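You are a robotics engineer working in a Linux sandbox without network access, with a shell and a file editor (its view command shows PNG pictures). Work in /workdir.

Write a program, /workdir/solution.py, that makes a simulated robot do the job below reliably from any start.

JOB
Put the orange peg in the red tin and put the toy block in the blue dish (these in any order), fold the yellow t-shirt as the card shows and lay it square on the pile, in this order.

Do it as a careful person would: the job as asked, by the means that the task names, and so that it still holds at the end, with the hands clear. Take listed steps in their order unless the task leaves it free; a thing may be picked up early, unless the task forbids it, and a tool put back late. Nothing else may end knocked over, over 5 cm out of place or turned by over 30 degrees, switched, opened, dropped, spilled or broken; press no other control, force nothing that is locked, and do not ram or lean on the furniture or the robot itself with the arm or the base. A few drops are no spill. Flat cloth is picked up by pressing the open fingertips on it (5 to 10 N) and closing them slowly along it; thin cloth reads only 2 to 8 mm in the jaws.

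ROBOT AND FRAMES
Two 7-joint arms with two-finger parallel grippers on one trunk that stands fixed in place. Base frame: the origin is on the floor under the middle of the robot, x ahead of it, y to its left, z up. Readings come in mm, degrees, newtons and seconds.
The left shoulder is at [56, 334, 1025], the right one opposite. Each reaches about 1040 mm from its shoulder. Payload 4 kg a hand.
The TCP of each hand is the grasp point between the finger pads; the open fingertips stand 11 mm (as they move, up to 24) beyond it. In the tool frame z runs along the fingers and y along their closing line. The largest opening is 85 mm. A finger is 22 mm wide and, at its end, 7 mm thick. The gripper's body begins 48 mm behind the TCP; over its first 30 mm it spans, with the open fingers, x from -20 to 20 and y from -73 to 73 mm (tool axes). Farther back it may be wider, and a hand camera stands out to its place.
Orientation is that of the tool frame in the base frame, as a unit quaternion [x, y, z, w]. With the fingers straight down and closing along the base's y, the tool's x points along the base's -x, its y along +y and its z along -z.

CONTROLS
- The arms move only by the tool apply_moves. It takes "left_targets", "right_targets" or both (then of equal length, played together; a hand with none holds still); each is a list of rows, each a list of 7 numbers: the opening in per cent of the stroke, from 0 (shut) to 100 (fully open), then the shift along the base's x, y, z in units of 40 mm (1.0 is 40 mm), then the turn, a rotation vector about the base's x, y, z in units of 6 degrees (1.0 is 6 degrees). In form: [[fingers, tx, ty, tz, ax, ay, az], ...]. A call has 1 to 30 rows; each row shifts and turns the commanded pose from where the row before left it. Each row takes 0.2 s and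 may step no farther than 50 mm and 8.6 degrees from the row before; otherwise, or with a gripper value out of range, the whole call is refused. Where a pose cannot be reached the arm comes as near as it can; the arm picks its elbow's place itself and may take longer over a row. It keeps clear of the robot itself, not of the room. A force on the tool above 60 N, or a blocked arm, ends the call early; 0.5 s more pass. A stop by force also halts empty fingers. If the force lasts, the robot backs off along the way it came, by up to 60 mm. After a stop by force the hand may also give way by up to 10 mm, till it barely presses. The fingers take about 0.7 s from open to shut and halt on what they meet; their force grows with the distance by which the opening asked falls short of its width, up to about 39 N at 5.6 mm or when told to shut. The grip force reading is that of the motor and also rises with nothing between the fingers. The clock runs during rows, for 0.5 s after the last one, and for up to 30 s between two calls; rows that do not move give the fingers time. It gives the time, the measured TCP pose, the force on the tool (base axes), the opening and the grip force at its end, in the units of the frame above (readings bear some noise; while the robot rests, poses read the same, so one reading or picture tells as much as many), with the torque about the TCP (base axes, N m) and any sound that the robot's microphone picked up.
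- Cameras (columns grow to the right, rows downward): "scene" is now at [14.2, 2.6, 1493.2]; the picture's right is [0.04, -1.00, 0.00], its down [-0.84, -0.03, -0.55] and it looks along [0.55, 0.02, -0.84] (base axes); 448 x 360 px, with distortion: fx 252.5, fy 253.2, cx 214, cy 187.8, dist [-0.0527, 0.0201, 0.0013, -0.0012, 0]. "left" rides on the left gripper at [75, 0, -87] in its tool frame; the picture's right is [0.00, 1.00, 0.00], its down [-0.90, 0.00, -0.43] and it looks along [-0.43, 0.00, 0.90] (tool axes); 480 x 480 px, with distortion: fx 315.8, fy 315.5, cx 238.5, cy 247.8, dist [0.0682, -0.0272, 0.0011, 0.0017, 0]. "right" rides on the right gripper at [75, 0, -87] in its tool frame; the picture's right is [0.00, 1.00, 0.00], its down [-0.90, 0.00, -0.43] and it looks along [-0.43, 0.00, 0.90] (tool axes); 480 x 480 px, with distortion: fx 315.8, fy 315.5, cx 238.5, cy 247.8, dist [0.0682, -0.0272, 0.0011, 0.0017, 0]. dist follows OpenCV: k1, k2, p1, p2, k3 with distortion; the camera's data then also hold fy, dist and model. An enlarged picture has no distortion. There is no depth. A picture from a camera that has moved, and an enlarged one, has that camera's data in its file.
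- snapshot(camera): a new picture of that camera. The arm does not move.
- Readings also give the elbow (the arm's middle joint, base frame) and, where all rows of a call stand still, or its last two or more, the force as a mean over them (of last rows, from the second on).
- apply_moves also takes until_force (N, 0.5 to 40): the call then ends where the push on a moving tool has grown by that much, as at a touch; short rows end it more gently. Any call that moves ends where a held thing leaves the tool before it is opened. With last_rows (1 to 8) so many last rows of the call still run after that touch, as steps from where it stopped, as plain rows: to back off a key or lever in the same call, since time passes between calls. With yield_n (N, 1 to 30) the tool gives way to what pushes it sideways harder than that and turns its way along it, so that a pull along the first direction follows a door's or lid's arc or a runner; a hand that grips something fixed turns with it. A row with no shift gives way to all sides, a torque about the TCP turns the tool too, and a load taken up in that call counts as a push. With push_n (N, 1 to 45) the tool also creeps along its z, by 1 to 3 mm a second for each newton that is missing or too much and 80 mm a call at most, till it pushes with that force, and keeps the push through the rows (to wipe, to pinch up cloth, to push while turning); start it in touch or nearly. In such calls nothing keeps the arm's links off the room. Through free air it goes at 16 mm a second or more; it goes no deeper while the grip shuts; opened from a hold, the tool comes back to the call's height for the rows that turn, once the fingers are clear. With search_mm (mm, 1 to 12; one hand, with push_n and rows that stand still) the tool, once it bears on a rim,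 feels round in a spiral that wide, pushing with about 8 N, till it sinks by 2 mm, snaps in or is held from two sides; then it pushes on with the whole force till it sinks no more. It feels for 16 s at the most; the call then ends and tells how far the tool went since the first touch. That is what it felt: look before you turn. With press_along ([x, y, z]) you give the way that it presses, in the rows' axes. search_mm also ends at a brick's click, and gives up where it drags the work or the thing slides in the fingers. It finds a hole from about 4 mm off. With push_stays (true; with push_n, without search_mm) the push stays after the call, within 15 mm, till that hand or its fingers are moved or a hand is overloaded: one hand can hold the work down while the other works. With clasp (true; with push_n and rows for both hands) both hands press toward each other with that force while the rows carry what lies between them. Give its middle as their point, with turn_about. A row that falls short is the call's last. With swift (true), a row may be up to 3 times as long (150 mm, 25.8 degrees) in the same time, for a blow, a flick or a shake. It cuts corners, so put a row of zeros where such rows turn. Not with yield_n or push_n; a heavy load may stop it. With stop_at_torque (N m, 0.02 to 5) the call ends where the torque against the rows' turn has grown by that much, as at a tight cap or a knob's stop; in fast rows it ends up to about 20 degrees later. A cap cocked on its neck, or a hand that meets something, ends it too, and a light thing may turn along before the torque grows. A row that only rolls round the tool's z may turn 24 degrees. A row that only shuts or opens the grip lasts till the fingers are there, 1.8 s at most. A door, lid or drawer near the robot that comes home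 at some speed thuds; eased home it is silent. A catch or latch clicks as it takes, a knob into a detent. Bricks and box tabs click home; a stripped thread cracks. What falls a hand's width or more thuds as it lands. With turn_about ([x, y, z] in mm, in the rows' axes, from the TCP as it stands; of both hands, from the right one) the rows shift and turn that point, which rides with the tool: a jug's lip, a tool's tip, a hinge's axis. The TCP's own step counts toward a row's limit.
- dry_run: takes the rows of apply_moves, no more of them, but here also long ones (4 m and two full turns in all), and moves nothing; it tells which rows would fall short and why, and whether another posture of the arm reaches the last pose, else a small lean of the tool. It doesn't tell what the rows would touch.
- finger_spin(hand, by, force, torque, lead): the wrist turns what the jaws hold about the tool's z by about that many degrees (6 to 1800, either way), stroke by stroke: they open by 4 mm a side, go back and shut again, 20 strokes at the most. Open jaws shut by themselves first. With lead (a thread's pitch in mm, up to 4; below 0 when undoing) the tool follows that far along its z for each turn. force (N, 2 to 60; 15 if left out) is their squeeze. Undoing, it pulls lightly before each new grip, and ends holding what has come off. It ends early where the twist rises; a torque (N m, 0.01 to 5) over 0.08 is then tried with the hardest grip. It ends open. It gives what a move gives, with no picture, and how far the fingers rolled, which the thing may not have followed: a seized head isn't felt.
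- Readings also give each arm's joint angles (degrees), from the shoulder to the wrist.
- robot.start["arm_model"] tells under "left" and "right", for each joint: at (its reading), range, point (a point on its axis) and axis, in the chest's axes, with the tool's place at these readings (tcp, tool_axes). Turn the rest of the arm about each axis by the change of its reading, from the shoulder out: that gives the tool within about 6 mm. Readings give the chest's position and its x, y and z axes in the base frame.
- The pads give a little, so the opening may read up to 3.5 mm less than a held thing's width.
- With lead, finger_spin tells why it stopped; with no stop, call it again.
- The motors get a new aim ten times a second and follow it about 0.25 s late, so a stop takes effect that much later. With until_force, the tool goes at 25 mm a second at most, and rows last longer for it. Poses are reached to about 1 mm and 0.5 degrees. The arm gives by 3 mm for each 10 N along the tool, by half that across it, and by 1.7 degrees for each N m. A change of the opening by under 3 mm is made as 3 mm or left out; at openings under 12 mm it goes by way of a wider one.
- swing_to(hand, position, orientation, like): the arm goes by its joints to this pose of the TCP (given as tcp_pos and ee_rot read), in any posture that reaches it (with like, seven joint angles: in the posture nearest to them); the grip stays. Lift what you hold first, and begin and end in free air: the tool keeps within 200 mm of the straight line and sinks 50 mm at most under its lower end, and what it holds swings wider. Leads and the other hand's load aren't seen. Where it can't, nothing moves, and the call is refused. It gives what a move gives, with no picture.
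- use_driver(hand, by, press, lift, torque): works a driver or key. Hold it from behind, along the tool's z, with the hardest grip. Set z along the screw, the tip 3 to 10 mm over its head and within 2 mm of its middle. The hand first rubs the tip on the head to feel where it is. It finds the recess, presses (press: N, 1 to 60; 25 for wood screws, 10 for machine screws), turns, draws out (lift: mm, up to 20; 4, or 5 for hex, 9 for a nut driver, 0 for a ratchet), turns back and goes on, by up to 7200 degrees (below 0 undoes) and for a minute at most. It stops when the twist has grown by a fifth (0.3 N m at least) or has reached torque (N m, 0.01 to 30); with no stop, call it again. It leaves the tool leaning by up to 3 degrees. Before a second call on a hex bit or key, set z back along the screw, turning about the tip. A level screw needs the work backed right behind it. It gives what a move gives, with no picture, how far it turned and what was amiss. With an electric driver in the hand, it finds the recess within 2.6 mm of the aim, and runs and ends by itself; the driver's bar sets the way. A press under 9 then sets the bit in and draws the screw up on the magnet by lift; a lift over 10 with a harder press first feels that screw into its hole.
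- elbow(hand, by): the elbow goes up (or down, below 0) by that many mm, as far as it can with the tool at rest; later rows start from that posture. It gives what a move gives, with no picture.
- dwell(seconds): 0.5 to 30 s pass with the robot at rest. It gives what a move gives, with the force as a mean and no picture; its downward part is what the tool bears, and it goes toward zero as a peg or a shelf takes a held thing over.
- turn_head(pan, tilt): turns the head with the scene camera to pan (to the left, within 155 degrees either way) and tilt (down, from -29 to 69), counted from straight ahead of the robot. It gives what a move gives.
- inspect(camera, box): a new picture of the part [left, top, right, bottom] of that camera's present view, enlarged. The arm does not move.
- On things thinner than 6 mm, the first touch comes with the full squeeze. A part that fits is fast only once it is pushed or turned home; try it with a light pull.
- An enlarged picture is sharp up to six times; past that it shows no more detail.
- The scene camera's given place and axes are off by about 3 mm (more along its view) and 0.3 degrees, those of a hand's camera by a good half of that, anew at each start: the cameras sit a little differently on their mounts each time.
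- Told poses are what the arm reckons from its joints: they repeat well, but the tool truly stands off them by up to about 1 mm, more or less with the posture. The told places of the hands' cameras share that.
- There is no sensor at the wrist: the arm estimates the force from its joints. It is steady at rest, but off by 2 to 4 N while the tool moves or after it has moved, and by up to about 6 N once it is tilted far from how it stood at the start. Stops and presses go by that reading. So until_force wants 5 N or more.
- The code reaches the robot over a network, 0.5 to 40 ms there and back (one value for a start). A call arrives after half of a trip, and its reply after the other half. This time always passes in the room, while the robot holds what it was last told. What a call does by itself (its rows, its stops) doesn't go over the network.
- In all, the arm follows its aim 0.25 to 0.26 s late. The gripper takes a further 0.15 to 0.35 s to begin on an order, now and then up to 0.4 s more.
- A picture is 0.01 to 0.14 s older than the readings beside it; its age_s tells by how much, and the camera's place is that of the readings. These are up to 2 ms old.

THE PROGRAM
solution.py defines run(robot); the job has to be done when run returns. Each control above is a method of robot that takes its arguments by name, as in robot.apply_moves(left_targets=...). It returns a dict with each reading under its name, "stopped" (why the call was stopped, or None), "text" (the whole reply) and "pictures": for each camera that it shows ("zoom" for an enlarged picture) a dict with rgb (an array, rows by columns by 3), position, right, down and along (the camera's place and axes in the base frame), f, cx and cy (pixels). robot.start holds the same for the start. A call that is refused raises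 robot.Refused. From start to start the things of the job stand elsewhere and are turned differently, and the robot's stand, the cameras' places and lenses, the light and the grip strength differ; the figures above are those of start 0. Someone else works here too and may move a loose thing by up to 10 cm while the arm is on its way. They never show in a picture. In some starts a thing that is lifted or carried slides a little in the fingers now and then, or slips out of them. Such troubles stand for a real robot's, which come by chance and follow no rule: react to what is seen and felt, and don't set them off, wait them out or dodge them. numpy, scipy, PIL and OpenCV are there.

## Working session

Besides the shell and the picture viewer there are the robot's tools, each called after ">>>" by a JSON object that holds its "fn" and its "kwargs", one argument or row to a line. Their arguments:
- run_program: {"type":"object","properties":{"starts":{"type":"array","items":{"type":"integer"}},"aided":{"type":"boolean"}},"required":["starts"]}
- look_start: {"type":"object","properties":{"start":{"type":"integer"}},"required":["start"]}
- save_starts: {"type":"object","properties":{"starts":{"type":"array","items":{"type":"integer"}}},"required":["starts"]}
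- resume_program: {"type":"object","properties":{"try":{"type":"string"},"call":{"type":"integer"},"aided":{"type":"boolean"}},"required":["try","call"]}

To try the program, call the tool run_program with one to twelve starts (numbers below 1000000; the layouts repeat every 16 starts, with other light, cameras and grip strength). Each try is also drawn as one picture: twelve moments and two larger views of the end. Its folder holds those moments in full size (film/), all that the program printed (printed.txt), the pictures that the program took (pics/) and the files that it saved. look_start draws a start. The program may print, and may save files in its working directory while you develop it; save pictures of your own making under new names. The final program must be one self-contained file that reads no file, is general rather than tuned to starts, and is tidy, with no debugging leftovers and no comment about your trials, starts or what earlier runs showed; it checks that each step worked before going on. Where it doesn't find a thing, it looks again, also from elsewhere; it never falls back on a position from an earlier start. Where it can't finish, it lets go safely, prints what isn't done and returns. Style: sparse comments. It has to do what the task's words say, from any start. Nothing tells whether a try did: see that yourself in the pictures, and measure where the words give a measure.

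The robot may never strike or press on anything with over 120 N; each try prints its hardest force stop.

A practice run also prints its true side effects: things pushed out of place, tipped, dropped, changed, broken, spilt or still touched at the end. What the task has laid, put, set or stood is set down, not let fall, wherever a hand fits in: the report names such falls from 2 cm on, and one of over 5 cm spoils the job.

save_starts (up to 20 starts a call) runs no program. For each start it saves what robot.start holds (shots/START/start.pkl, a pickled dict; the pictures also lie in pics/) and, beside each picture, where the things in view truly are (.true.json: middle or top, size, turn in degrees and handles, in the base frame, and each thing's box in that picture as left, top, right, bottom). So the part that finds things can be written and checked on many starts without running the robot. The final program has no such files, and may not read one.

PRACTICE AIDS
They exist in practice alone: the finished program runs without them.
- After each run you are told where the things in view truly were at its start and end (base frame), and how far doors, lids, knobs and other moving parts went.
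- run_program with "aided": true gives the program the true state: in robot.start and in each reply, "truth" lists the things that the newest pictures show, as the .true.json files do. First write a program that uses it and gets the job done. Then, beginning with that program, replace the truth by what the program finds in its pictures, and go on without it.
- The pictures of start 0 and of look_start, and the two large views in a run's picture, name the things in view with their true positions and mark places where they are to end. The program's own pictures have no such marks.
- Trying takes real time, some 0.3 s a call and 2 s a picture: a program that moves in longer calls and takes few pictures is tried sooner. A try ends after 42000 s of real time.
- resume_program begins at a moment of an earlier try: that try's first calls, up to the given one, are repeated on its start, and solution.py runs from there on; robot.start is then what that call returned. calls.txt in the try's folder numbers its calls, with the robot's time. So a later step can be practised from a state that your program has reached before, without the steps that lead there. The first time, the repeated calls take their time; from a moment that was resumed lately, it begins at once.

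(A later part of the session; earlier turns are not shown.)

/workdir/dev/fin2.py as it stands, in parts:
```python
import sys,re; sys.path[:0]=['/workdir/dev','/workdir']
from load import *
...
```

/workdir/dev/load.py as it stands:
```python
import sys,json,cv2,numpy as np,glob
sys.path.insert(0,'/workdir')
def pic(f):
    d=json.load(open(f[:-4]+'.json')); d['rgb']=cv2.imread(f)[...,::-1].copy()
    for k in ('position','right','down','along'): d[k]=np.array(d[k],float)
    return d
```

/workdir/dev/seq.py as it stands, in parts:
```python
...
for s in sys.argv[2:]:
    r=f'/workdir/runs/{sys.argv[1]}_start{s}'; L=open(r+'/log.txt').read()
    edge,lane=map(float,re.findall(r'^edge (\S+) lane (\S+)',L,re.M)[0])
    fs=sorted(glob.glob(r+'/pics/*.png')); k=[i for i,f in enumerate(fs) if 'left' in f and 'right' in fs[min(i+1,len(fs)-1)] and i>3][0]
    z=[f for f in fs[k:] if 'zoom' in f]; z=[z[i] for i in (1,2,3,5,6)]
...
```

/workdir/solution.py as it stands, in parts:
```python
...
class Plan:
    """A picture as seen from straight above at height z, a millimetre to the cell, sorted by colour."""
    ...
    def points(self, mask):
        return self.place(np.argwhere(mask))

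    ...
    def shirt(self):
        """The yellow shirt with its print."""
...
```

>>> {"fn": "run_program", "kwargs": {
  "starts": [83,84,85,86,87,88,89,90,91,92,93,94]
}}

```text
start 83: the program ran to its end; ended at 138 s after 95 calls; force stops 0; side effects: none; picture: runs/063_start83/film.png
truly, at the start (base frame, mm): orange peg middle [500.0, 358.0, 748.0], turned 108.0 degrees; red tin top [705.0, 385.0, 744.0], turned -90.0 degrees; toy block middle [663.0, -162.0, 756.0], turned 6.0 degrees; blue dish top [745.0, -370.0, 744.0], turned -90.0 degrees; yellow t-shirt middle [688.0, 54.0, 742.0], its own corners (two of the hem, then the upper outer ends) [[482.0, 203.0, 742.0], [484.0, -98.0, 743.0], [790.0, -176.0, 743.0], [787.0, 285.0, 743.0]], the middle of its top edge [868.0, 55.0, 742.0], 100% lying open; folded green t-shirt middle [580.0, -330.0, 791.0], turned -90.0 degrees; red tin middle [705.0, 385.0, 760.0], turned -90.0 degrees; folded cream t-shirt middle [582.0, -325.0, 770.0], turned -89.0 degrees; folded blue t-shirt middle [577.0, -331.0, 750.0], turned -91.0 degrees
truly, at the end (base frame, mm): orange peg middle [712.0, 386.0, 752.0], turned -177.0 degrees; red tin top [705.0, 385.0, 744.0], turned -90.0 degrees; toy block middle [744.0, -369.0, 760.0], turned -3.0 degrees; blue dish top [745.0, -370.0, 744.0], turned -90.0 degrees; yellow t-shirt middle [688.0, 54.0, 742.0], its own corners (two of the hem, then the upper outer ends) [[482.0, 203.0, 742.0], [484.0, -98.0, 743.0], [790.0, -176.0, 743.0], [787.0, 285.0, 743.0]], the middle of its top edge [868.0, 55.0, 742.0], 100% lying open; folded green t-shirt middle [580.0, -330.0, 791.0], turned -90.0 degrees; folded cream t-shirt middle [582.0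, -325.0, 770.0], turned -89.0 degrees; folded blue t-shirt middle [577.0, -331.0, 750.0], turned -91.0 degrees; red tin middle [705.0, 385.0, 760.0], turned -90.0 degrees; blue dish middle [745.0, -370.0, 750.0], turned -90.0 degrees
Not done: folding the t-shirt on to the pile (the t-shirt could not be turned face down).

start 84: the program ran to its end; ended at 327 s after 208 calls; force stops 0; side effects: none; picture: runs/063_start84/film.png
truly, at the start (base frame, mm): orange peg middle [518.0, 287.0, 748.0], turned 12.0 degrees; red tin top [655.0, 385.0, 744.0], turned -90.0 degrees; toy block middle [693.0, -256.0, 756.0], turned 173.0 degrees; blue dish top [695.0, -370.0, 744.0], turned -90.0 degrees; yellow t-shirt middle [616.0, 59.0, 742.0], its own corners (two of the hem, then the upper outer ends) [[406.0, 203.0, 742.0], [416.0, -98.0, 742.0], [725.0, -167.0, 743.0], [709.0, 293.0, 743.0]], the middle of its top edge [796.0, 65.0, 742.0], 100% lying open; folded green t-shirt middle [531.0, -330.0, 791.0], turned -90.0 degrees; folded cream t-shirt middle [532.0, -325.0, 770.0], turned -89.0 degrees; folded blue t-shirt middle [527.0, -331.0, 750.0], turned -91.0 degrees; red tin middle [655.0, 385.0, 760.0], turned -90.0 degrees; blue dish middle [695.0, -370.0, 750.0], turned -90.0 degrees
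truly, at the end (base frame, mm): orange peg middle [659.0, 384.0, 752.0], turned 1.0 degrees; red tin top [655.0, 385.0, 744.0], turned -90.0 degrees; toy block middle [695.0, -370.0, 760.0], turned 87.0 degrees; blue dish top [695.0, -370.0, 744.0], turned -90.0 degrees; yellow t-shirt middle [520.0, -331.0, 813.0], its own corners (two of the hem, then the upper outer ends) [[607.0, -293.0, 810.0], [578.0, -384.0, 810.0], [537.0, -284.0, 808.0], [495.0, -355.0, 810.0]], the middle of its top edge [611.0, -337.0, 806.0], 29% lying open; folded green t-shirt middle [531.0, -330.0, 791.0], turned -90.0 degrees; folded cream t-shirt middle [532.0, -325.0, 770.0], turned -89.0 degrees; folded blue t-shirt middle [527.0, -331.0, 750.0], turned -91.0 degrees; red tin middle [655.0, 385.0, 760.0], turned -90.0 degrees; blue dish middle [695.0, -370.0, 750.0], turned -90.0 degrees
Not done: folding the t-shirt on to the pile (the t-shirt lies on the pile, but its size or an edge is 31 mm off).

start 85: the program ran to its end; ended at 331 s after 208 calls; force stops 0; side effects: none; picture: runs/063_start85/film.png
truly, at the start (base frame, mm): orange peg middle [545.0, 478.0, 748.0], turned -103.0 degrees; red tin top [655.0, 385.0, 744.0], turned -90.0 degrees; toy block middle [713.0, -223.0, 756.0], turned 2.0 degrees; blue dish top [695.0, -370.0, 744.0], turned -90.0 degrees; yellow t-shirt middle [629.0, 51.0, 742.0], its own corners (two of the hem, then the upper outer ends) [[437.0, 217.0, 742.0], [412.0, -83.0, 742.0], [711.0, -187.0, 743.0], [748.0, 272.0, 743.0]], the middle of its top edge [808.0, 36.0, 742.0], 100% lying open; folded green t-shirt middle [530.0, -330.0, 791.0], turned -90.0 degrees; folded cream t-shirt middle [532.0,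 -325.0, 770.0], turned -89.0 degrees; red tin middle [655.0, 385.0, 760.0], turned -90.0 degrees; folded blue t-shirt middle [527.0, -331.0, 750.0], turned -91.0 degrees; blue dish middle [695.0, -370.0, 750.0], turned -90.0 degrees
truly, at the end (base frame, mm): orange peg middle [661.0, 386.0, 752.0], turned -180.0 degrees; red tin top [655.0, 385.0, 744.0], turned -90.0 degrees; toy block middle [693.0, -371.0, 760.0], turned -3.0 degrees; blue dish top [695.0, -370.0, 744.0], turned -90.0 degrees; yellow t-shirt middle [514.0, -340.0, 812.0], its own corners (two of the hem, then the upper outer ends) [[599.0, -299.0, 811.0], [610.0, -369.0, 814.0], [510.0, -283.0, 810.0], [524.0, -384.0, 814.0]], the middle of its top edge [608.0, -344.0, 808.0], 28% lying open; folded green t-shirt middle [531.0, -330.0, 791.0], turned -90.0 degrees; folded cream t-shirt middle [532.0, -325.0, 770.0], turned -89.0 degrees; folded blue t-shirt middle [527.0, -331.0, 750.0], turned -91.0 degrees; red tin middle [655.0, 385.0, 760.0], turned -90.0 degrees; blue dish middle [695.0, -370.0, 750.0], turned -90.0 degrees

start 86: the program ran to its end; ended at 348 s after 224 calls; force stops 0; side effects: none; picture: runs/063_start86/film.png
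truly, at the start (base frame, mm): orange peg middle [560.0, 444.0, 748.0], turned 9.0 degrees; red tin top [655.0, 335.0, 744.0], turned -90.0 degrees; toy block middle [776.0, -267.0, 756.0], turned 148.0 degrees; blue dish top [695.0, -420.0, 744.0], turned -90.0 degrees; yellow t-shirt middle [625.0, -10.0, 742.0], its own corners (two of the hem, then the upper outer ends) [[420.0, 141.0, 742.0], [420.0, -161.0, 743.0], [726.0, -240.0, 743.0], [726.0, 220.0, 743.0]], the middle of its top edge [805.0, -10.0, 742.0], 100% lying open; folded green t-shirt middle [530.0, -380.0, 791.0], turned -90.0 degrees; red tin middle [655.0, 335.0, 760.0], turned -90.0 degrees; folded cream t-shirt middle [532.0, -375.0, 770.0], turned -89.0 degrees; folded blue t-shirt middle [527.0, -381.0, 750.0], turned -91.0 degrees; blue dish middle [695.0, -420.0, 750.0], turned -90.0 degrees
truly, at the end (base frame, mm): orange peg middle [657.0, 331.0, 752.0], turned 5.0 degrees; red tin top [655.0, 335.0, 744.0], turned -90.0 degrees; toy block middle [693.0, -421.0, 760.0], turned 172.0 degrees; blue dish top [695.0, -420.0, 744.0], turned -90.0 degrees; yellow t-shirt middle [509.0, -399.0, 819.0], its own corners (two of the hem, then the upper outer ends) [[604.0, -366.0, 827.0], [594.0, -436.0, 809.0], [514.0, -340.0, 828.0], [466.0, -414.0, 811.0]], the middle of its top edge [588.0, -381.0, 823.0], 24% lying open; folded green t-shirt middle [531.0, -380.0, 791.0], turned -90.0 degrees; folded cream t-shirt middle [532.0, -375.0, 770.0], turned -89.0 degrees; folded blue t-shirt middle [527.0, -381.0, 750.0], turned -91.0 degrees; blue dish middle [695.0, -420.0, 750.0], turned -90.0 degrees; red tin middle [655.0, 335.0, 760.0], turned -90.0 degrees

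start 87: the program ran to its end; ended at 327 s after 214 calls; force stops 0; side effects: none; picture: runs/063_start87/film.png
truly, at the start (base frame, mm): orange peg middle [493.0, 303.0, 748.0], turned -118.0 degrees; red tin top [614.0, 363.0, 744.0], turned 75.0 degrees; toy block middle [586.0, -161.0, 756.0], turned 158.0 degrees; blue dish top [695.0, -370.0, 744.0], turned -90.0 degrees; yellow t-shirt middle [625.0, 40.0, 742.0], its own corners (two of the hem, then the upper outer ends) [[420.0, 191.0, 742.0], [420.0, -111.0, 743.0], [726.0, -190.0, 743.0], [726.0, 270.0, 743.0]], the middle of its top edge [805.0, 40.0, 742.0], 100% lying open; folded green t-shirt middle [530.0, -330.0, 791.0], turned -90.0 degrees; folded cream t-shirt middle [532.0, -325.0, 770.0], turned -89.0 degrees; red tin middle [614.0, 363.0, 760.0], turned 75.0 degrees; folded blue t-shirt middle [527.0, -331.0, 750.0], turned -91.0 degrees; blue dish middle [695.0, -370.0, 750.0], turned -90.0 degrees
truly, at the end (base frame, mm): orange peg middle [619.0, 364.0, 752.0], turned -179.0 degrees; red tin top [614.0, 363.0, 744.0], turned 75.0 degrees; toy block middle [696.0, -372.0, 760.0], turned 87.0 degrees; blue dish top [695.0, -370.0, 744.0], turned -90.0 degrees; yellow t-shirt middle [518.0, -330.0, 813.0], its own corners (two of the hem, then the upper outer ends) [[613.0, -305.0, 811.0], [594.0, -378.0, 810.0], [527.0, -281.0, 810.0], [523.0, -394.0, 817.0]], the middle of its top edge [618.0, -339.0, 803.0], 27% lying open; folded green t-shirt middle [531.0, -330.0, 791.0], turned -90.0 degrees; folded cream t-shirt middle [532.0, -325.0, 770.0], turned -89.0 degrees; folded blue t-shirt middle [527.0, -331.0, 750.0], turned -91.0 degrees; red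 tin middle [614.0, 363.0, 760.0], turned 75.0 degrees; blue dish middle [695.0, -370.0, 750.0], turned -90.0 degrees

start 88: the program ran to its end; ended at 350 s after 227 calls; force stops 0; side effects: none; picture: runs/063_start88/film.png
truly, at the start (base frame, mm): orange peg middle [476.0, 276.0, 748.0], turned -175.0 degrees; red tin top [655.0, 335.0, 744.0], turned -90.0 degrees; toy block middle [749.0, -312.0, 756.0], turned 1.0 degrees; blue dish top [695.0, -420.0, 744.0], turned -90.0 degrees; yellow t-shirt middle [625.0, -10.0, 742.0], its own corners (two of the hem, then the upper outer ends) [[420.0, 141.0, 742.0], [420.0, -161.0, 743.0], [726.0, -240.0, 743.0], [726.0, 220.0, 743.0]], the middle of its top edge [805.0, -10.0, 742.0], 100% lying open; folded green t-shirt middle [530.0, -380.0, 791.0], turned -90.0 degrees; folded cream t-shirt middle [532.0, -375.0, 770.0], turned -89.0 degrees; folded blue t-shirt middle [527.0, -381.0, 750.0], turned -91.0 degrees; red tin middle [655.0, 335.0, 760.0], turned -90.0 degrees; blue dish middle [695.0, -420.0, 750.0], turned -90.0 degrees
truly, at the end (base frame, mm): orange peg middle [659.0, 334.0, 752.0], turned -174.0 degrees; red tin top [655.0, 335.0, 744.0], turned -90.0 degrees; toy block middle [697.0, -421.0, 760.0], turned -98.0 degrees; blue dish top [695.0, -420.0, 744.0], turned -90.0 degrees; yellow t-shirt middle [515.0, -378.0, 814.0], its own corners (two of the hem, then the upper outer ends) [[605.0, -365.0, 812.0], [590.0, -412.0, 813.0], [529.0, -329.0, 810.0], [525.0, -418.0, 814.0]], the middle of its top edge [608.0, -386.0, 815.0], 26% lying open; folded green t-shirt middle [531.0, -380.0, 791.0], turned -90.0 degrees; folded cream t-shirt middle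 [532.0, -375.0, 770.0], turned -89.0 degrees; folded blue t-shirt middle [527.0, -381.0, 750.0], turned -91.0 degrees; blue dish middle [695.0, -420.0, 750.0], turned -90.0 degrees; red tin middle [655.0, 335.0, 760.0], turned -90.0 degrees

start 89: the program ran to its end; ended at 319 s after 204 calls; force stops 0; side effects: none; picture: runs/063_start89/film.png
truly, at the start (base frame, mm): orange peg middle [451.0, 206.0, 748.0], turned -103.0 degrees; red tin top [655.0, 285.0, 744.0], turned -90.0 degrees; toy block middle [728.0, -354.0, 756.0], turned 131.0 degrees; blue dish top [695.0, -470.0, 744.0], turned -90.0 degrees; yellow t-shirt middle [626.0, -39.0, 742.0], its own corners (two of the hem, then the upper outer ends) [[418.0, 107.0, 742.0], [424.0, -194.0, 742.0], [732.0, -267.0, 743.0], [722.0, 193.0, 743.0]], the middle of its top edge [806.0, -35.0, 742.0], 100% lying open; folded green t-shirt middle [530.0, -430.0, 791.0], turned -90.0 degrees; folded cream t-shirt middle [532.0, -425.0, 770.0], turned -89.0 degrees; folded blue t-shirt middle [527.0, -431.0, 750.0], turned -91.0 degrees; red tin middle [655.0, 285.0, 760.0], turned -90.0 degrees; blue dish middle [695.0, -470.0, 750.0], turned -90.0 degrees
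truly, at the end (base frame, mm): orange peg middle [660.0, 283.0, 752.0], turned 171.0 degrees; red tin top [655.0, 285.0, 744.0], turned -90.0 degrees; toy block middle [695.0, -471.0, 760.0], turned 78.0 degrees; blue dish top [695.0, -470.0, 744.0], turned -90.0 degrees; yellow t-shirt middle [521.0, -422.0, 813.0], its own corners (two of the hem, then the upper outer ends) [[611.0, -411.0, 810.0], [593.0, -466.0, 810.0], [527.0, -375.0, 810.0], [525.0, -474.0, 814.0]], the middle of its top edge [615.0, -434.0, 808.0], 26% lying open; folded green t-shirt middle [531.0, -430.0, 791.0], turned -90.0 degrees; folded cream t-shirt middle [532.0, -425.0, 770.0], turned -89.0 degrees; folded blue t-shirt middle [527.0, -431.0, 750.0], turned -91.0 degrees; blue dish middle [695.0, -470.0, 750.0], turned -90.0 degrees; red tin middle [655.0, 285.0, 760.0], turned -90.0 degrees

start 90: the program ran to its end; ended at 332 s after 210 calls; force stops 0; side effects: none; picture: runs/063_start90/film.png
truly, at the start (base frame, mm): orange peg middle [478.0, 402.0, 748.0], turned 177.0 degrees; red tin top [655.0, 285.0, 744.0], turned -90.0 degrees; toy block middle [766.0, -326.0, 756.0], turned 104.0 degrees; blue dish top [695.0, -470.0, 744.0], turned -90.0 degrees; yellow t-shirt middle [639.0, -38.0, 742.0], its own corners (two of the hem, then the upper outer ends) [[437.0, 116.0, 742.0], [431.0, -185.0, 742.0], [735.0, -270.0, 743.0], [744.0, 190.0, 743.0]], the middle of its top edge [819.0, -42.0, 742.0], 100% lying open; red tin middle [655.0, 285.0, 760.0], turned -90.0 degrees; folded green t-shirt middle [531.0, -430.0, 791.0], turned -90.0 degrees; folded cream t-shirt middle [532.0, -425.0, 770.0], turned -89.0 degrees; folded blue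 t-shirt middle [527.0, -431.0, 750.0], turned -91.0 degrees
truly, at the end (base frame, mm): orange peg middle [659.0, 285.0, 752.0], turned 171.0 degrees; red tin top [655.0, 285.0, 744.0], turned -90.0 degrees; toy block middle [694.0, -471.0, 760.0], turned 78.0 degrees; blue dish top [695.0, -470.0, 744.0], turned -90.0 degrees; yellow t-shirt middle [524.0, -433.0, 814.0], its own corners (two of the hem, then the upper outer ends) [[613.0, -369.0, 810.0], [595.0, -485.0, 810.0], [541.0, -402.0, 806.0], [549.0, -473.0, 813.0]], the middle of its top edge [609.0, -429.0, 808.0], 27% lying open; folded green t-shirt middle [531.0, -430.0, 791.0], turned -90.0 degrees; folded cream t-shirt middle [532.0, -425.0, 770.0], turned -89.0 degrees; folded blue t-shirt middle [527.0, -431.0, 750.0], turned -91.0 degrees; blue dish middle [695.0, -470.0, 750.0], turned -90.0 degrees; red tin middle [655.0, 285.0, 760.0], turned -90.0 degrees

start 91: the program ran to its end; ended at 368 s after 238 calls; force stops 0; side effects: none; picture: runs/063_start91/film.png
truly, at the start (base frame, mm): orange peg middle [473.0, 322.0, 748.0], turned -24.0 degrees; red tin top [655.0, 385.0, 744.0], turned -90.0 degrees; toy block middle [561.0, -155.0, 756.0], turned -71.0 degrees; blue dish top [770.0, -289.0, 744.0], turned 100.0 degrees; yellow t-shirt middle [625.0, 40.0, 742.0], its own corners (two of the hem, then the upper outer ends) [[420.0, 191.0, 742.0], [420.0, -111.0, 743.0], [726.0, -190.0, 743.0], [726.0, 270.0, 743.0]], the middle of its top edge [805.0, 40.0, 742.0], 100% lying open; folded green t-shirt middle [530.0, -330.0, 791.0], turned -90.0 degrees; folded cream t-shirt middle [532.0, -325.0, 770.0], turned -89.0 degrees; folded blue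 t-shirt middle [527.0, -331.0, 750.0], turned -91.0 degrees; red tin middle [655.0, 385.0, 760.0], turned -90.0 degrees
truly, at the end (base frame, mm): orange peg middle [657.0, 383.0, 752.0], turned 3.0 degrees; red tin top [655.0, 385.0, 744.0], turned -90.0 degrees; toy block middle [768.0, -290.0, 760.0], turned -86.0 degrees; blue dish top [770.0, -289.0, 744.0], turned 100.0 degrees; yellow t-shirt middle [510.0, -319.0, 815.0], its own corners (two of the hem, then the upper outer ends) [[632.0, -280.0, 814.0], [602.0, -423.0, 794.0], [494.0, -277.0, 809.0], [489.0, -360.0, 813.0]], the middle of its top edge [559.0, -345.0, 808.0], 30% lying open; folded green t-shirt middle [531.0, -330.0, 791.0], turned -90.0 degrees; folded cream t-shirt middle [532.0, -325.0, 770.0], turned -89.0 degrees; folded blue t-shirt middle [527.0, -331.0, 750.0], turned -91.0 degrees; red tin middle [655.0, 385.0, 760.0], turned -90.0 degrees
Not done: folding the t-shirt on to the pile (the t-shirt lies on the pile, but its size or an edge is 41 mm off).

start 92: the program ran to its end; ended at 346 s after 223 calls; force stops 0; side effects: none; picture: runs/063_start92/film.png
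truly, at the start (base frame, mm): orange peg middle [522.0, 347.0, 748.0], turned -69.0 degrees; red tin top [655.0, 385.0, 744.0], turned -90.0 degrees; toy block middle [722.0, -219.0, 756.0], turned 92.0 degrees; blue dish top [744.0, -325.0, 744.0], turned -180.0 degrees; yellow t-shirt middle [624.0, 67.0, 742.0], its own corners (two of the hem, then the upper outer ends) [[416.0, 213.0, 742.0], [422.0, -88.0, 742.0], [730.0, -161.0, 743.0], [720.0, 299.0, 743.0]], the middle of its top edge [804.0, 71.0, 742.0], 100% lying open; folded green t-shirt middle [546.0, -338.0, 791.0], turned -86.0 degrees; folded cream t-shirt middle [546.0, -330.0, 770.0], turned -85.0 degrees; folded blue t-shirt middle [542.0, -338.0, 750.0], turned -87.0 degrees; red tin middle [655.0, 385.0, 760.0], turned -90.0 degrees; blue dish middle [744.0, -325.0, 750.0], turned -180.0 degrees
truly, at the end (base frame, mm): orange peg middle [654.0, 381.0, 752.0], turned 0.0 degrees; red tin top [655.0, 385.0, 744.0], turned -90.0 degrees; toy block middle [745.0, -326.0, 760.0], turned 90.0 degrees; blue dish top [744.0, -325.0, 744.0], turned -180.0 degrees; yellow t-shirt middle [537.0, -344.0, 812.0], its own corners (two of the hem, then the upper outer ends) [[631.0, -313.0, 810.0], [633.0, -367.0, 813.0], [543.0, -284.0, 810.0], [558.0, -385.0, 816.0]], the middle of its top edge [627.0, -347.0, 811.0], 26% lying open; folded green t-shirt middle [546.0, -338.0, 791.0], turned -86.0 degrees; folded cream t-shirt middle [546.0, -330.0, 770.0], turned -85.0 degrees; folded blue t-shirt middle [542.0, -338.0, 750.0], turned -87.0 degrees; red tin middle [655.0, 385.0, 760.0], turned -90.0 degrees

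start 93: the program ran to its end; ended at 357 s after 229 calls; force stops 0; side effects: none; picture: runs/063_start93/film.png
truly, at the start (base frame, mm): orange peg middle [599.0, 328.0, 748.0], turned 24.0 degrees; red tin top [568.0, 482.0, 744.0], turned -106.0 degrees; toy block middle [725.0, -206.0, 756.0], turned 108.0 degrees; blue dish top [695.0, -320.0, 744.0], turned -90.0 degrees; yellow t-shirt middle [625.0, 90.0, 742.0], its own corners (two of the hem, then the upper outer ends) [[420.0, 241.0, 742.0], [420.0, -61.0, 743.0], [726.0, -140.0, 743.0], [726.0, 320.0, 743.0]], the middle of its top edge [805.0, 90.0, 742.0], 100% lying open; red tin middle [568.0, 482.0, 760.0], turned -106.0 degrees; folded green t-shirt middle [530.0, -280.0, 791.0], turned -90.0 degrees; folded cream t-shirt middle [532.0, -275.0, 770.0], turned -89.0 degrees
truly, at the end (base frame, mm): orange peg middle [572.0, 481.0, 752.0], turned 16.0 degrees; red tin top [568.0, 482.0, 744.0], turned -106.0 degrees; toy block middle [692.0, -323.0, 760.0], turned -179.0 degrees; blue dish top [695.0, -320.0, 744.0], turned -90.0 degrees; yellow t-shirt middle [525.0, -285.0, 813.0], its own corners (two of the hem, then the upper outer ends) [[605.0, -265.0, 810.0], [616.0, -319.0, 810.0], [544.0, -241.0, 809.0], [551.0, -306.0, 812.0]], the middle of its top edge [620.0, -271.0, 806.0], 28% lying open; red tin middle [568.0, 482.0, 760.0], turned -106.0 degrees; folded green t-shirt middle [531.0, -280.0, 791.0], turned -90.0 degrees; folded cream t-shirt middle [532.0, -275.0, 770.0], turned -89.0 degrees; folded blue t-shirt middle [527.0, -281.0, 750.0], turned -91.0 degrees; blue dish middle [695.0, -320.0, 750.0], turned -90.0 degrees

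start 94: the program ran to its end; ended at 339 s after 210 calls; force stops 0; side effects: none; picture: runs/063_start94/film.png
truly, at the start (base frame, mm): orange peg middle [550.0, 394.0, 748.0], turned -68.0 degrees; red tin top [655.0, 435.0, 744.0], turned -90.0 degrees; toy block middle [727.0, -188.0, 756.0], turned 77.0 degrees; blue dish top [695.0, -320.0, 744.0], turned -90.0 degrees; yellow t-shirt middle [622.0, 119.0, 742.0], its own corners (two of the hem, then the upper outer ends) [[415.0, 267.0, 742.0], [419.0, -34.0, 742.0], [726.0, -110.0, 743.0], [720.0, 350.0, 743.0]], the middle of its top edge [802.0, 121.0, 742.0], 100% lying open; folded green t-shirt middle [530.0, -280.0, 791.0], turned -90.0 degrees; folded cream t-shirt middle [532.0, -275.0, 770.0], turned -89.0 degrees; folded blue t-shirt middle [527.0, -281.0, 750.0], turned -91.0 degrees; blue dish middle [695.0, -320.0, 750.0], turned -90.0 degrees; red tin middle [655.0, 435.0, 760.0], turned -90.0 degrees
truly, at the end (base frame, mm): orange peg middle [659.0, 435.0, 752.0], turned 6.0 degrees; red tin top [655.0, 435.0, 744.0], turned -90.0 degrees; toy block middle [694.0, -321.0, 760.0], turned 91.0 degrees; blue dish top [695.0, -320.0, 744.0], turned -90.0 degrees; yellow t-shirt middle [519.0, -287.0, 813.0], its own corners (two of the hem, then the upper outer ends) [[609.0, -249.0, 812.0], [610.0, -313.0, 815.0], [522.0, -238.0, 810.0], [532.0, -339.0, 816.0]], the middle of its top edge [608.0, -287.0, 815.0], 26% lying open; red tin middle [655.0, 435.0, 760.0], turned -90.0 degrees; folded green t-shirt middle [531.0, -280.0, 791.0], turned -90.0 degrees; folded cream t-shirt middle [532.0, -275.0, 770.0], turned -89.0 degrees; folded blue t-shirt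 middle [527.0, -281.0, 750.0], turned -91.0 degrees; blue dish middle [695.0, -320.0, 750.0], turned -90.0 degrees
```

```bash
cd /workdir && python3 dev/fin2.py 063
```

```text
84 near/far/right/left [ 0  2 13 20] 193 x 210 turn -4 fill 0.85
85 near/far/right/left [ 0 -6 13 -9] 189 x 181 turn 4 fill 0.93
86 near/far/right/left [ 10 -12  14 -18] 197 x 175 turn -0 fill 0.81
87 near/far/right/left [2 6 8 7] 195 x 173 turn -9 fill 0.93
88 near/far/right/left [ 2 -4 -4  5] 194 x 180 turn -2 fill 0.88
89 near/far/right/left [0 4 0 6] 193 x 173 turn -7 fill 0.92
90 near/far/right/left [-6 -2  8  3] 191 x 190 turn 0 fill 0.90
91 near/far/right/left [ 4  4 22 18] 194 x 217 turn -7 fill 0.72
92 near/far/right/left [-6 -4 -2 -5] 188 x 173 turn -0 fill 0.92
93 near/far/right/left [-6  4  8 -5] 196 x 182 turn 2 fill 0.91
94 near/far/right/left [ -4  -6   3 -10] 187 x 172 turn 0 fill 0.93
```

View /tmp/a.png

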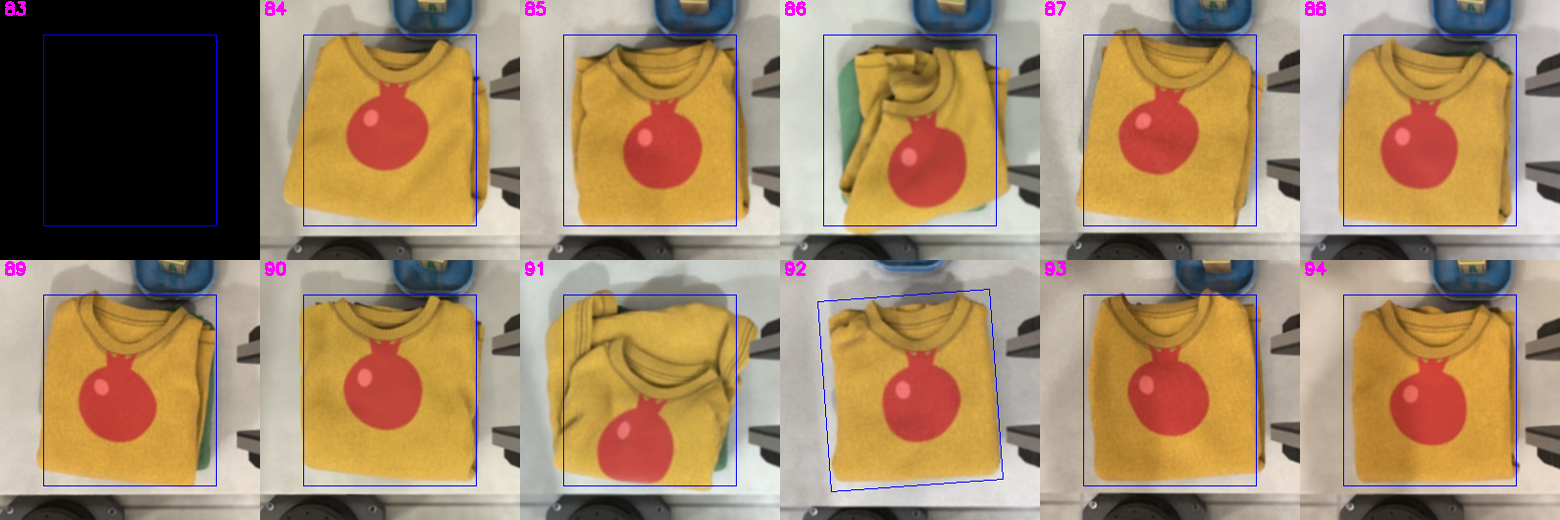

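```bash
cd /workdir && cp solution.py dev/final_063.py && for s in 83 84 86 91 88 92 93; do echo "$s: $(ls runs/063_start$s/pics | grep png | sed -E 's/_(.).*/\1/; s/^0*//' | tail -n +5 | tr '\n' ' ')"; done; cat > dev/story.py <<'P'
import sys,re; sys.path[:0]=['/workdir/dev','/workdir']
from load import *
from solution import *
# usage: story.py RUN starts...: every picture of the shirt on the table, as plans
rows=[]
for s in sys.argv[2:]:
    r=f'/workdir/runs/{sys.argv[1]}_start{s}'; row=[]
    for f in sorted(glob.glob(r+'/pics/*.png')):
        p=pic(f)
        if int(f.split('/')[-1][:3])<90 or not ('zoom' in f or ('right' in f and p['position'][2]>1020)): continue
        plan=Plan(p,np.array([600,20,0.]),260); m=plan.shirt()
        if m.sum()<22000: continue
        c=plan.points(m).mean(0); im=Plan(p,np.array([590,c[1],0]),215).rgb[::-1,::-1,::-1][:,45:-45].copy()
        im=cv2.resize(cv2.convertScaleAbs(im,alpha=min(2,225/max(1,np.percentile(im[...,2],97)))),(173,219),interpolation=cv2.INTER_AREA)
        cv2.putText(im,s+' '+f.split('/')[-1][:5],(4,14),0,.45,(255,0,255),1); row.append(im)
    while len(row)%9: row.append(row[0]*0)
    rows+=[np.hstack(row[i:i+9]) for i in range(0,len(row),9)]
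cv2.imwrite('/tmp/a.png',np.vstack(rows))
P
python3 dev/story.py 063 84 86 91
```

```text
83: 9z 10z 11z 13l 16l 19l 27l 36l 37l 39z 40z 41z 44r 46r 50r 57r 66r 67r 70z 72r 75r 77z 78z 79z 84l 85r 92z 97l 98r 104z 109l 110r 116z 
84: 9z 10z 11z 13l 15l 19l 26l 35l 36l 39z 40z 41z 43r 46r 49r 57r 66r 67r 69z 72r 74r 76z 77z 78z 83l 84r 101z 102z 107l 119z 123l 135z 136z 141r 153z 157r 169z 171r 183l 184r 191r 194z 196r 198r 208z 212z 214z 218z 220z 222z 224z 226z 232r 242r 
86: 9z 10z 11z 13l 16l 19l 26l 35l 36l 39z 40z 41z 43r 46r 49r 56r 65r 66r 69z 71r 73r 76z 77z 78z 83l 84r 101z 102z 107l 119z 123l 135z 136z 141r 152z 157r 168z 171r 182l 183r 191r 193z 195r 198r 208z 215r 225z 229z 231z 235z 237z 239z 241z 243z 249r 259r 
91: 9z 10z 11z 13l 16l 19l 26l 35l 36l 39z 40z 41z 43r 46r 49r 56r 65r 66r 69z 71r 74r 76z 77z 78z 83l 84r 101z 102z 107l 119z 124l 136z 137z 141r 153z 158r 169z 174r 185z 187r 203r 214l 215r 223r 225z 227r 230r 239z 243z 245z 247z 251z 253z 255z 257z 259z 265r 275r 
88: 9z 10z 11z 13l 16l 19l 27z 28z 29z 31l 33l 37l 44l 53l 54l 57z 58z 59z 61r 64r 67r 75r 84r 85r 88z 90r 92r 95z 96z 97z 102l 103r 119z 120z 125l 137z 141l 153z 154z 159r 170z 175r 186z 189r 200l 201r 209r 211z 213r 215r 225z 229z 231z 233z 235z 239z 241z 243z 245z 247z 253r 263r 
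92: 9z 10z 11z 13l 16l 19l 27l 36l 37l 39z 40z 41z 44r 46r 50r 57z 58z 59z 62r 64r 68r 75r 84r 85r 87z 90r 92r 94z 95z 96z 101l 102r 119z 120z 125l 137z 141l 153z 154z 159r 170z 175r 186z 189r 200l 201r 209r 211z 213r 215r 225z 229z 231z 235z 237z 239z 241z 243z 249r 259r 
93: 9z 10z 11z 13l 15l 19l 26l 31z 32z 33z 36l 38l 41l 49l 58l 59l 61z 62z 63z 66r 68r 72r 79r 88r 89r 92z 94r 96r 99z 100z 101z 106l 107r 123z 124z 128l 140z 145l 156z 157z 162r 173z 178r 189z 192r 203l 204r 212r 214z 216r 218r 228z 232z 234z 238z 240z 242z 244z 246z 254r 264r 
```

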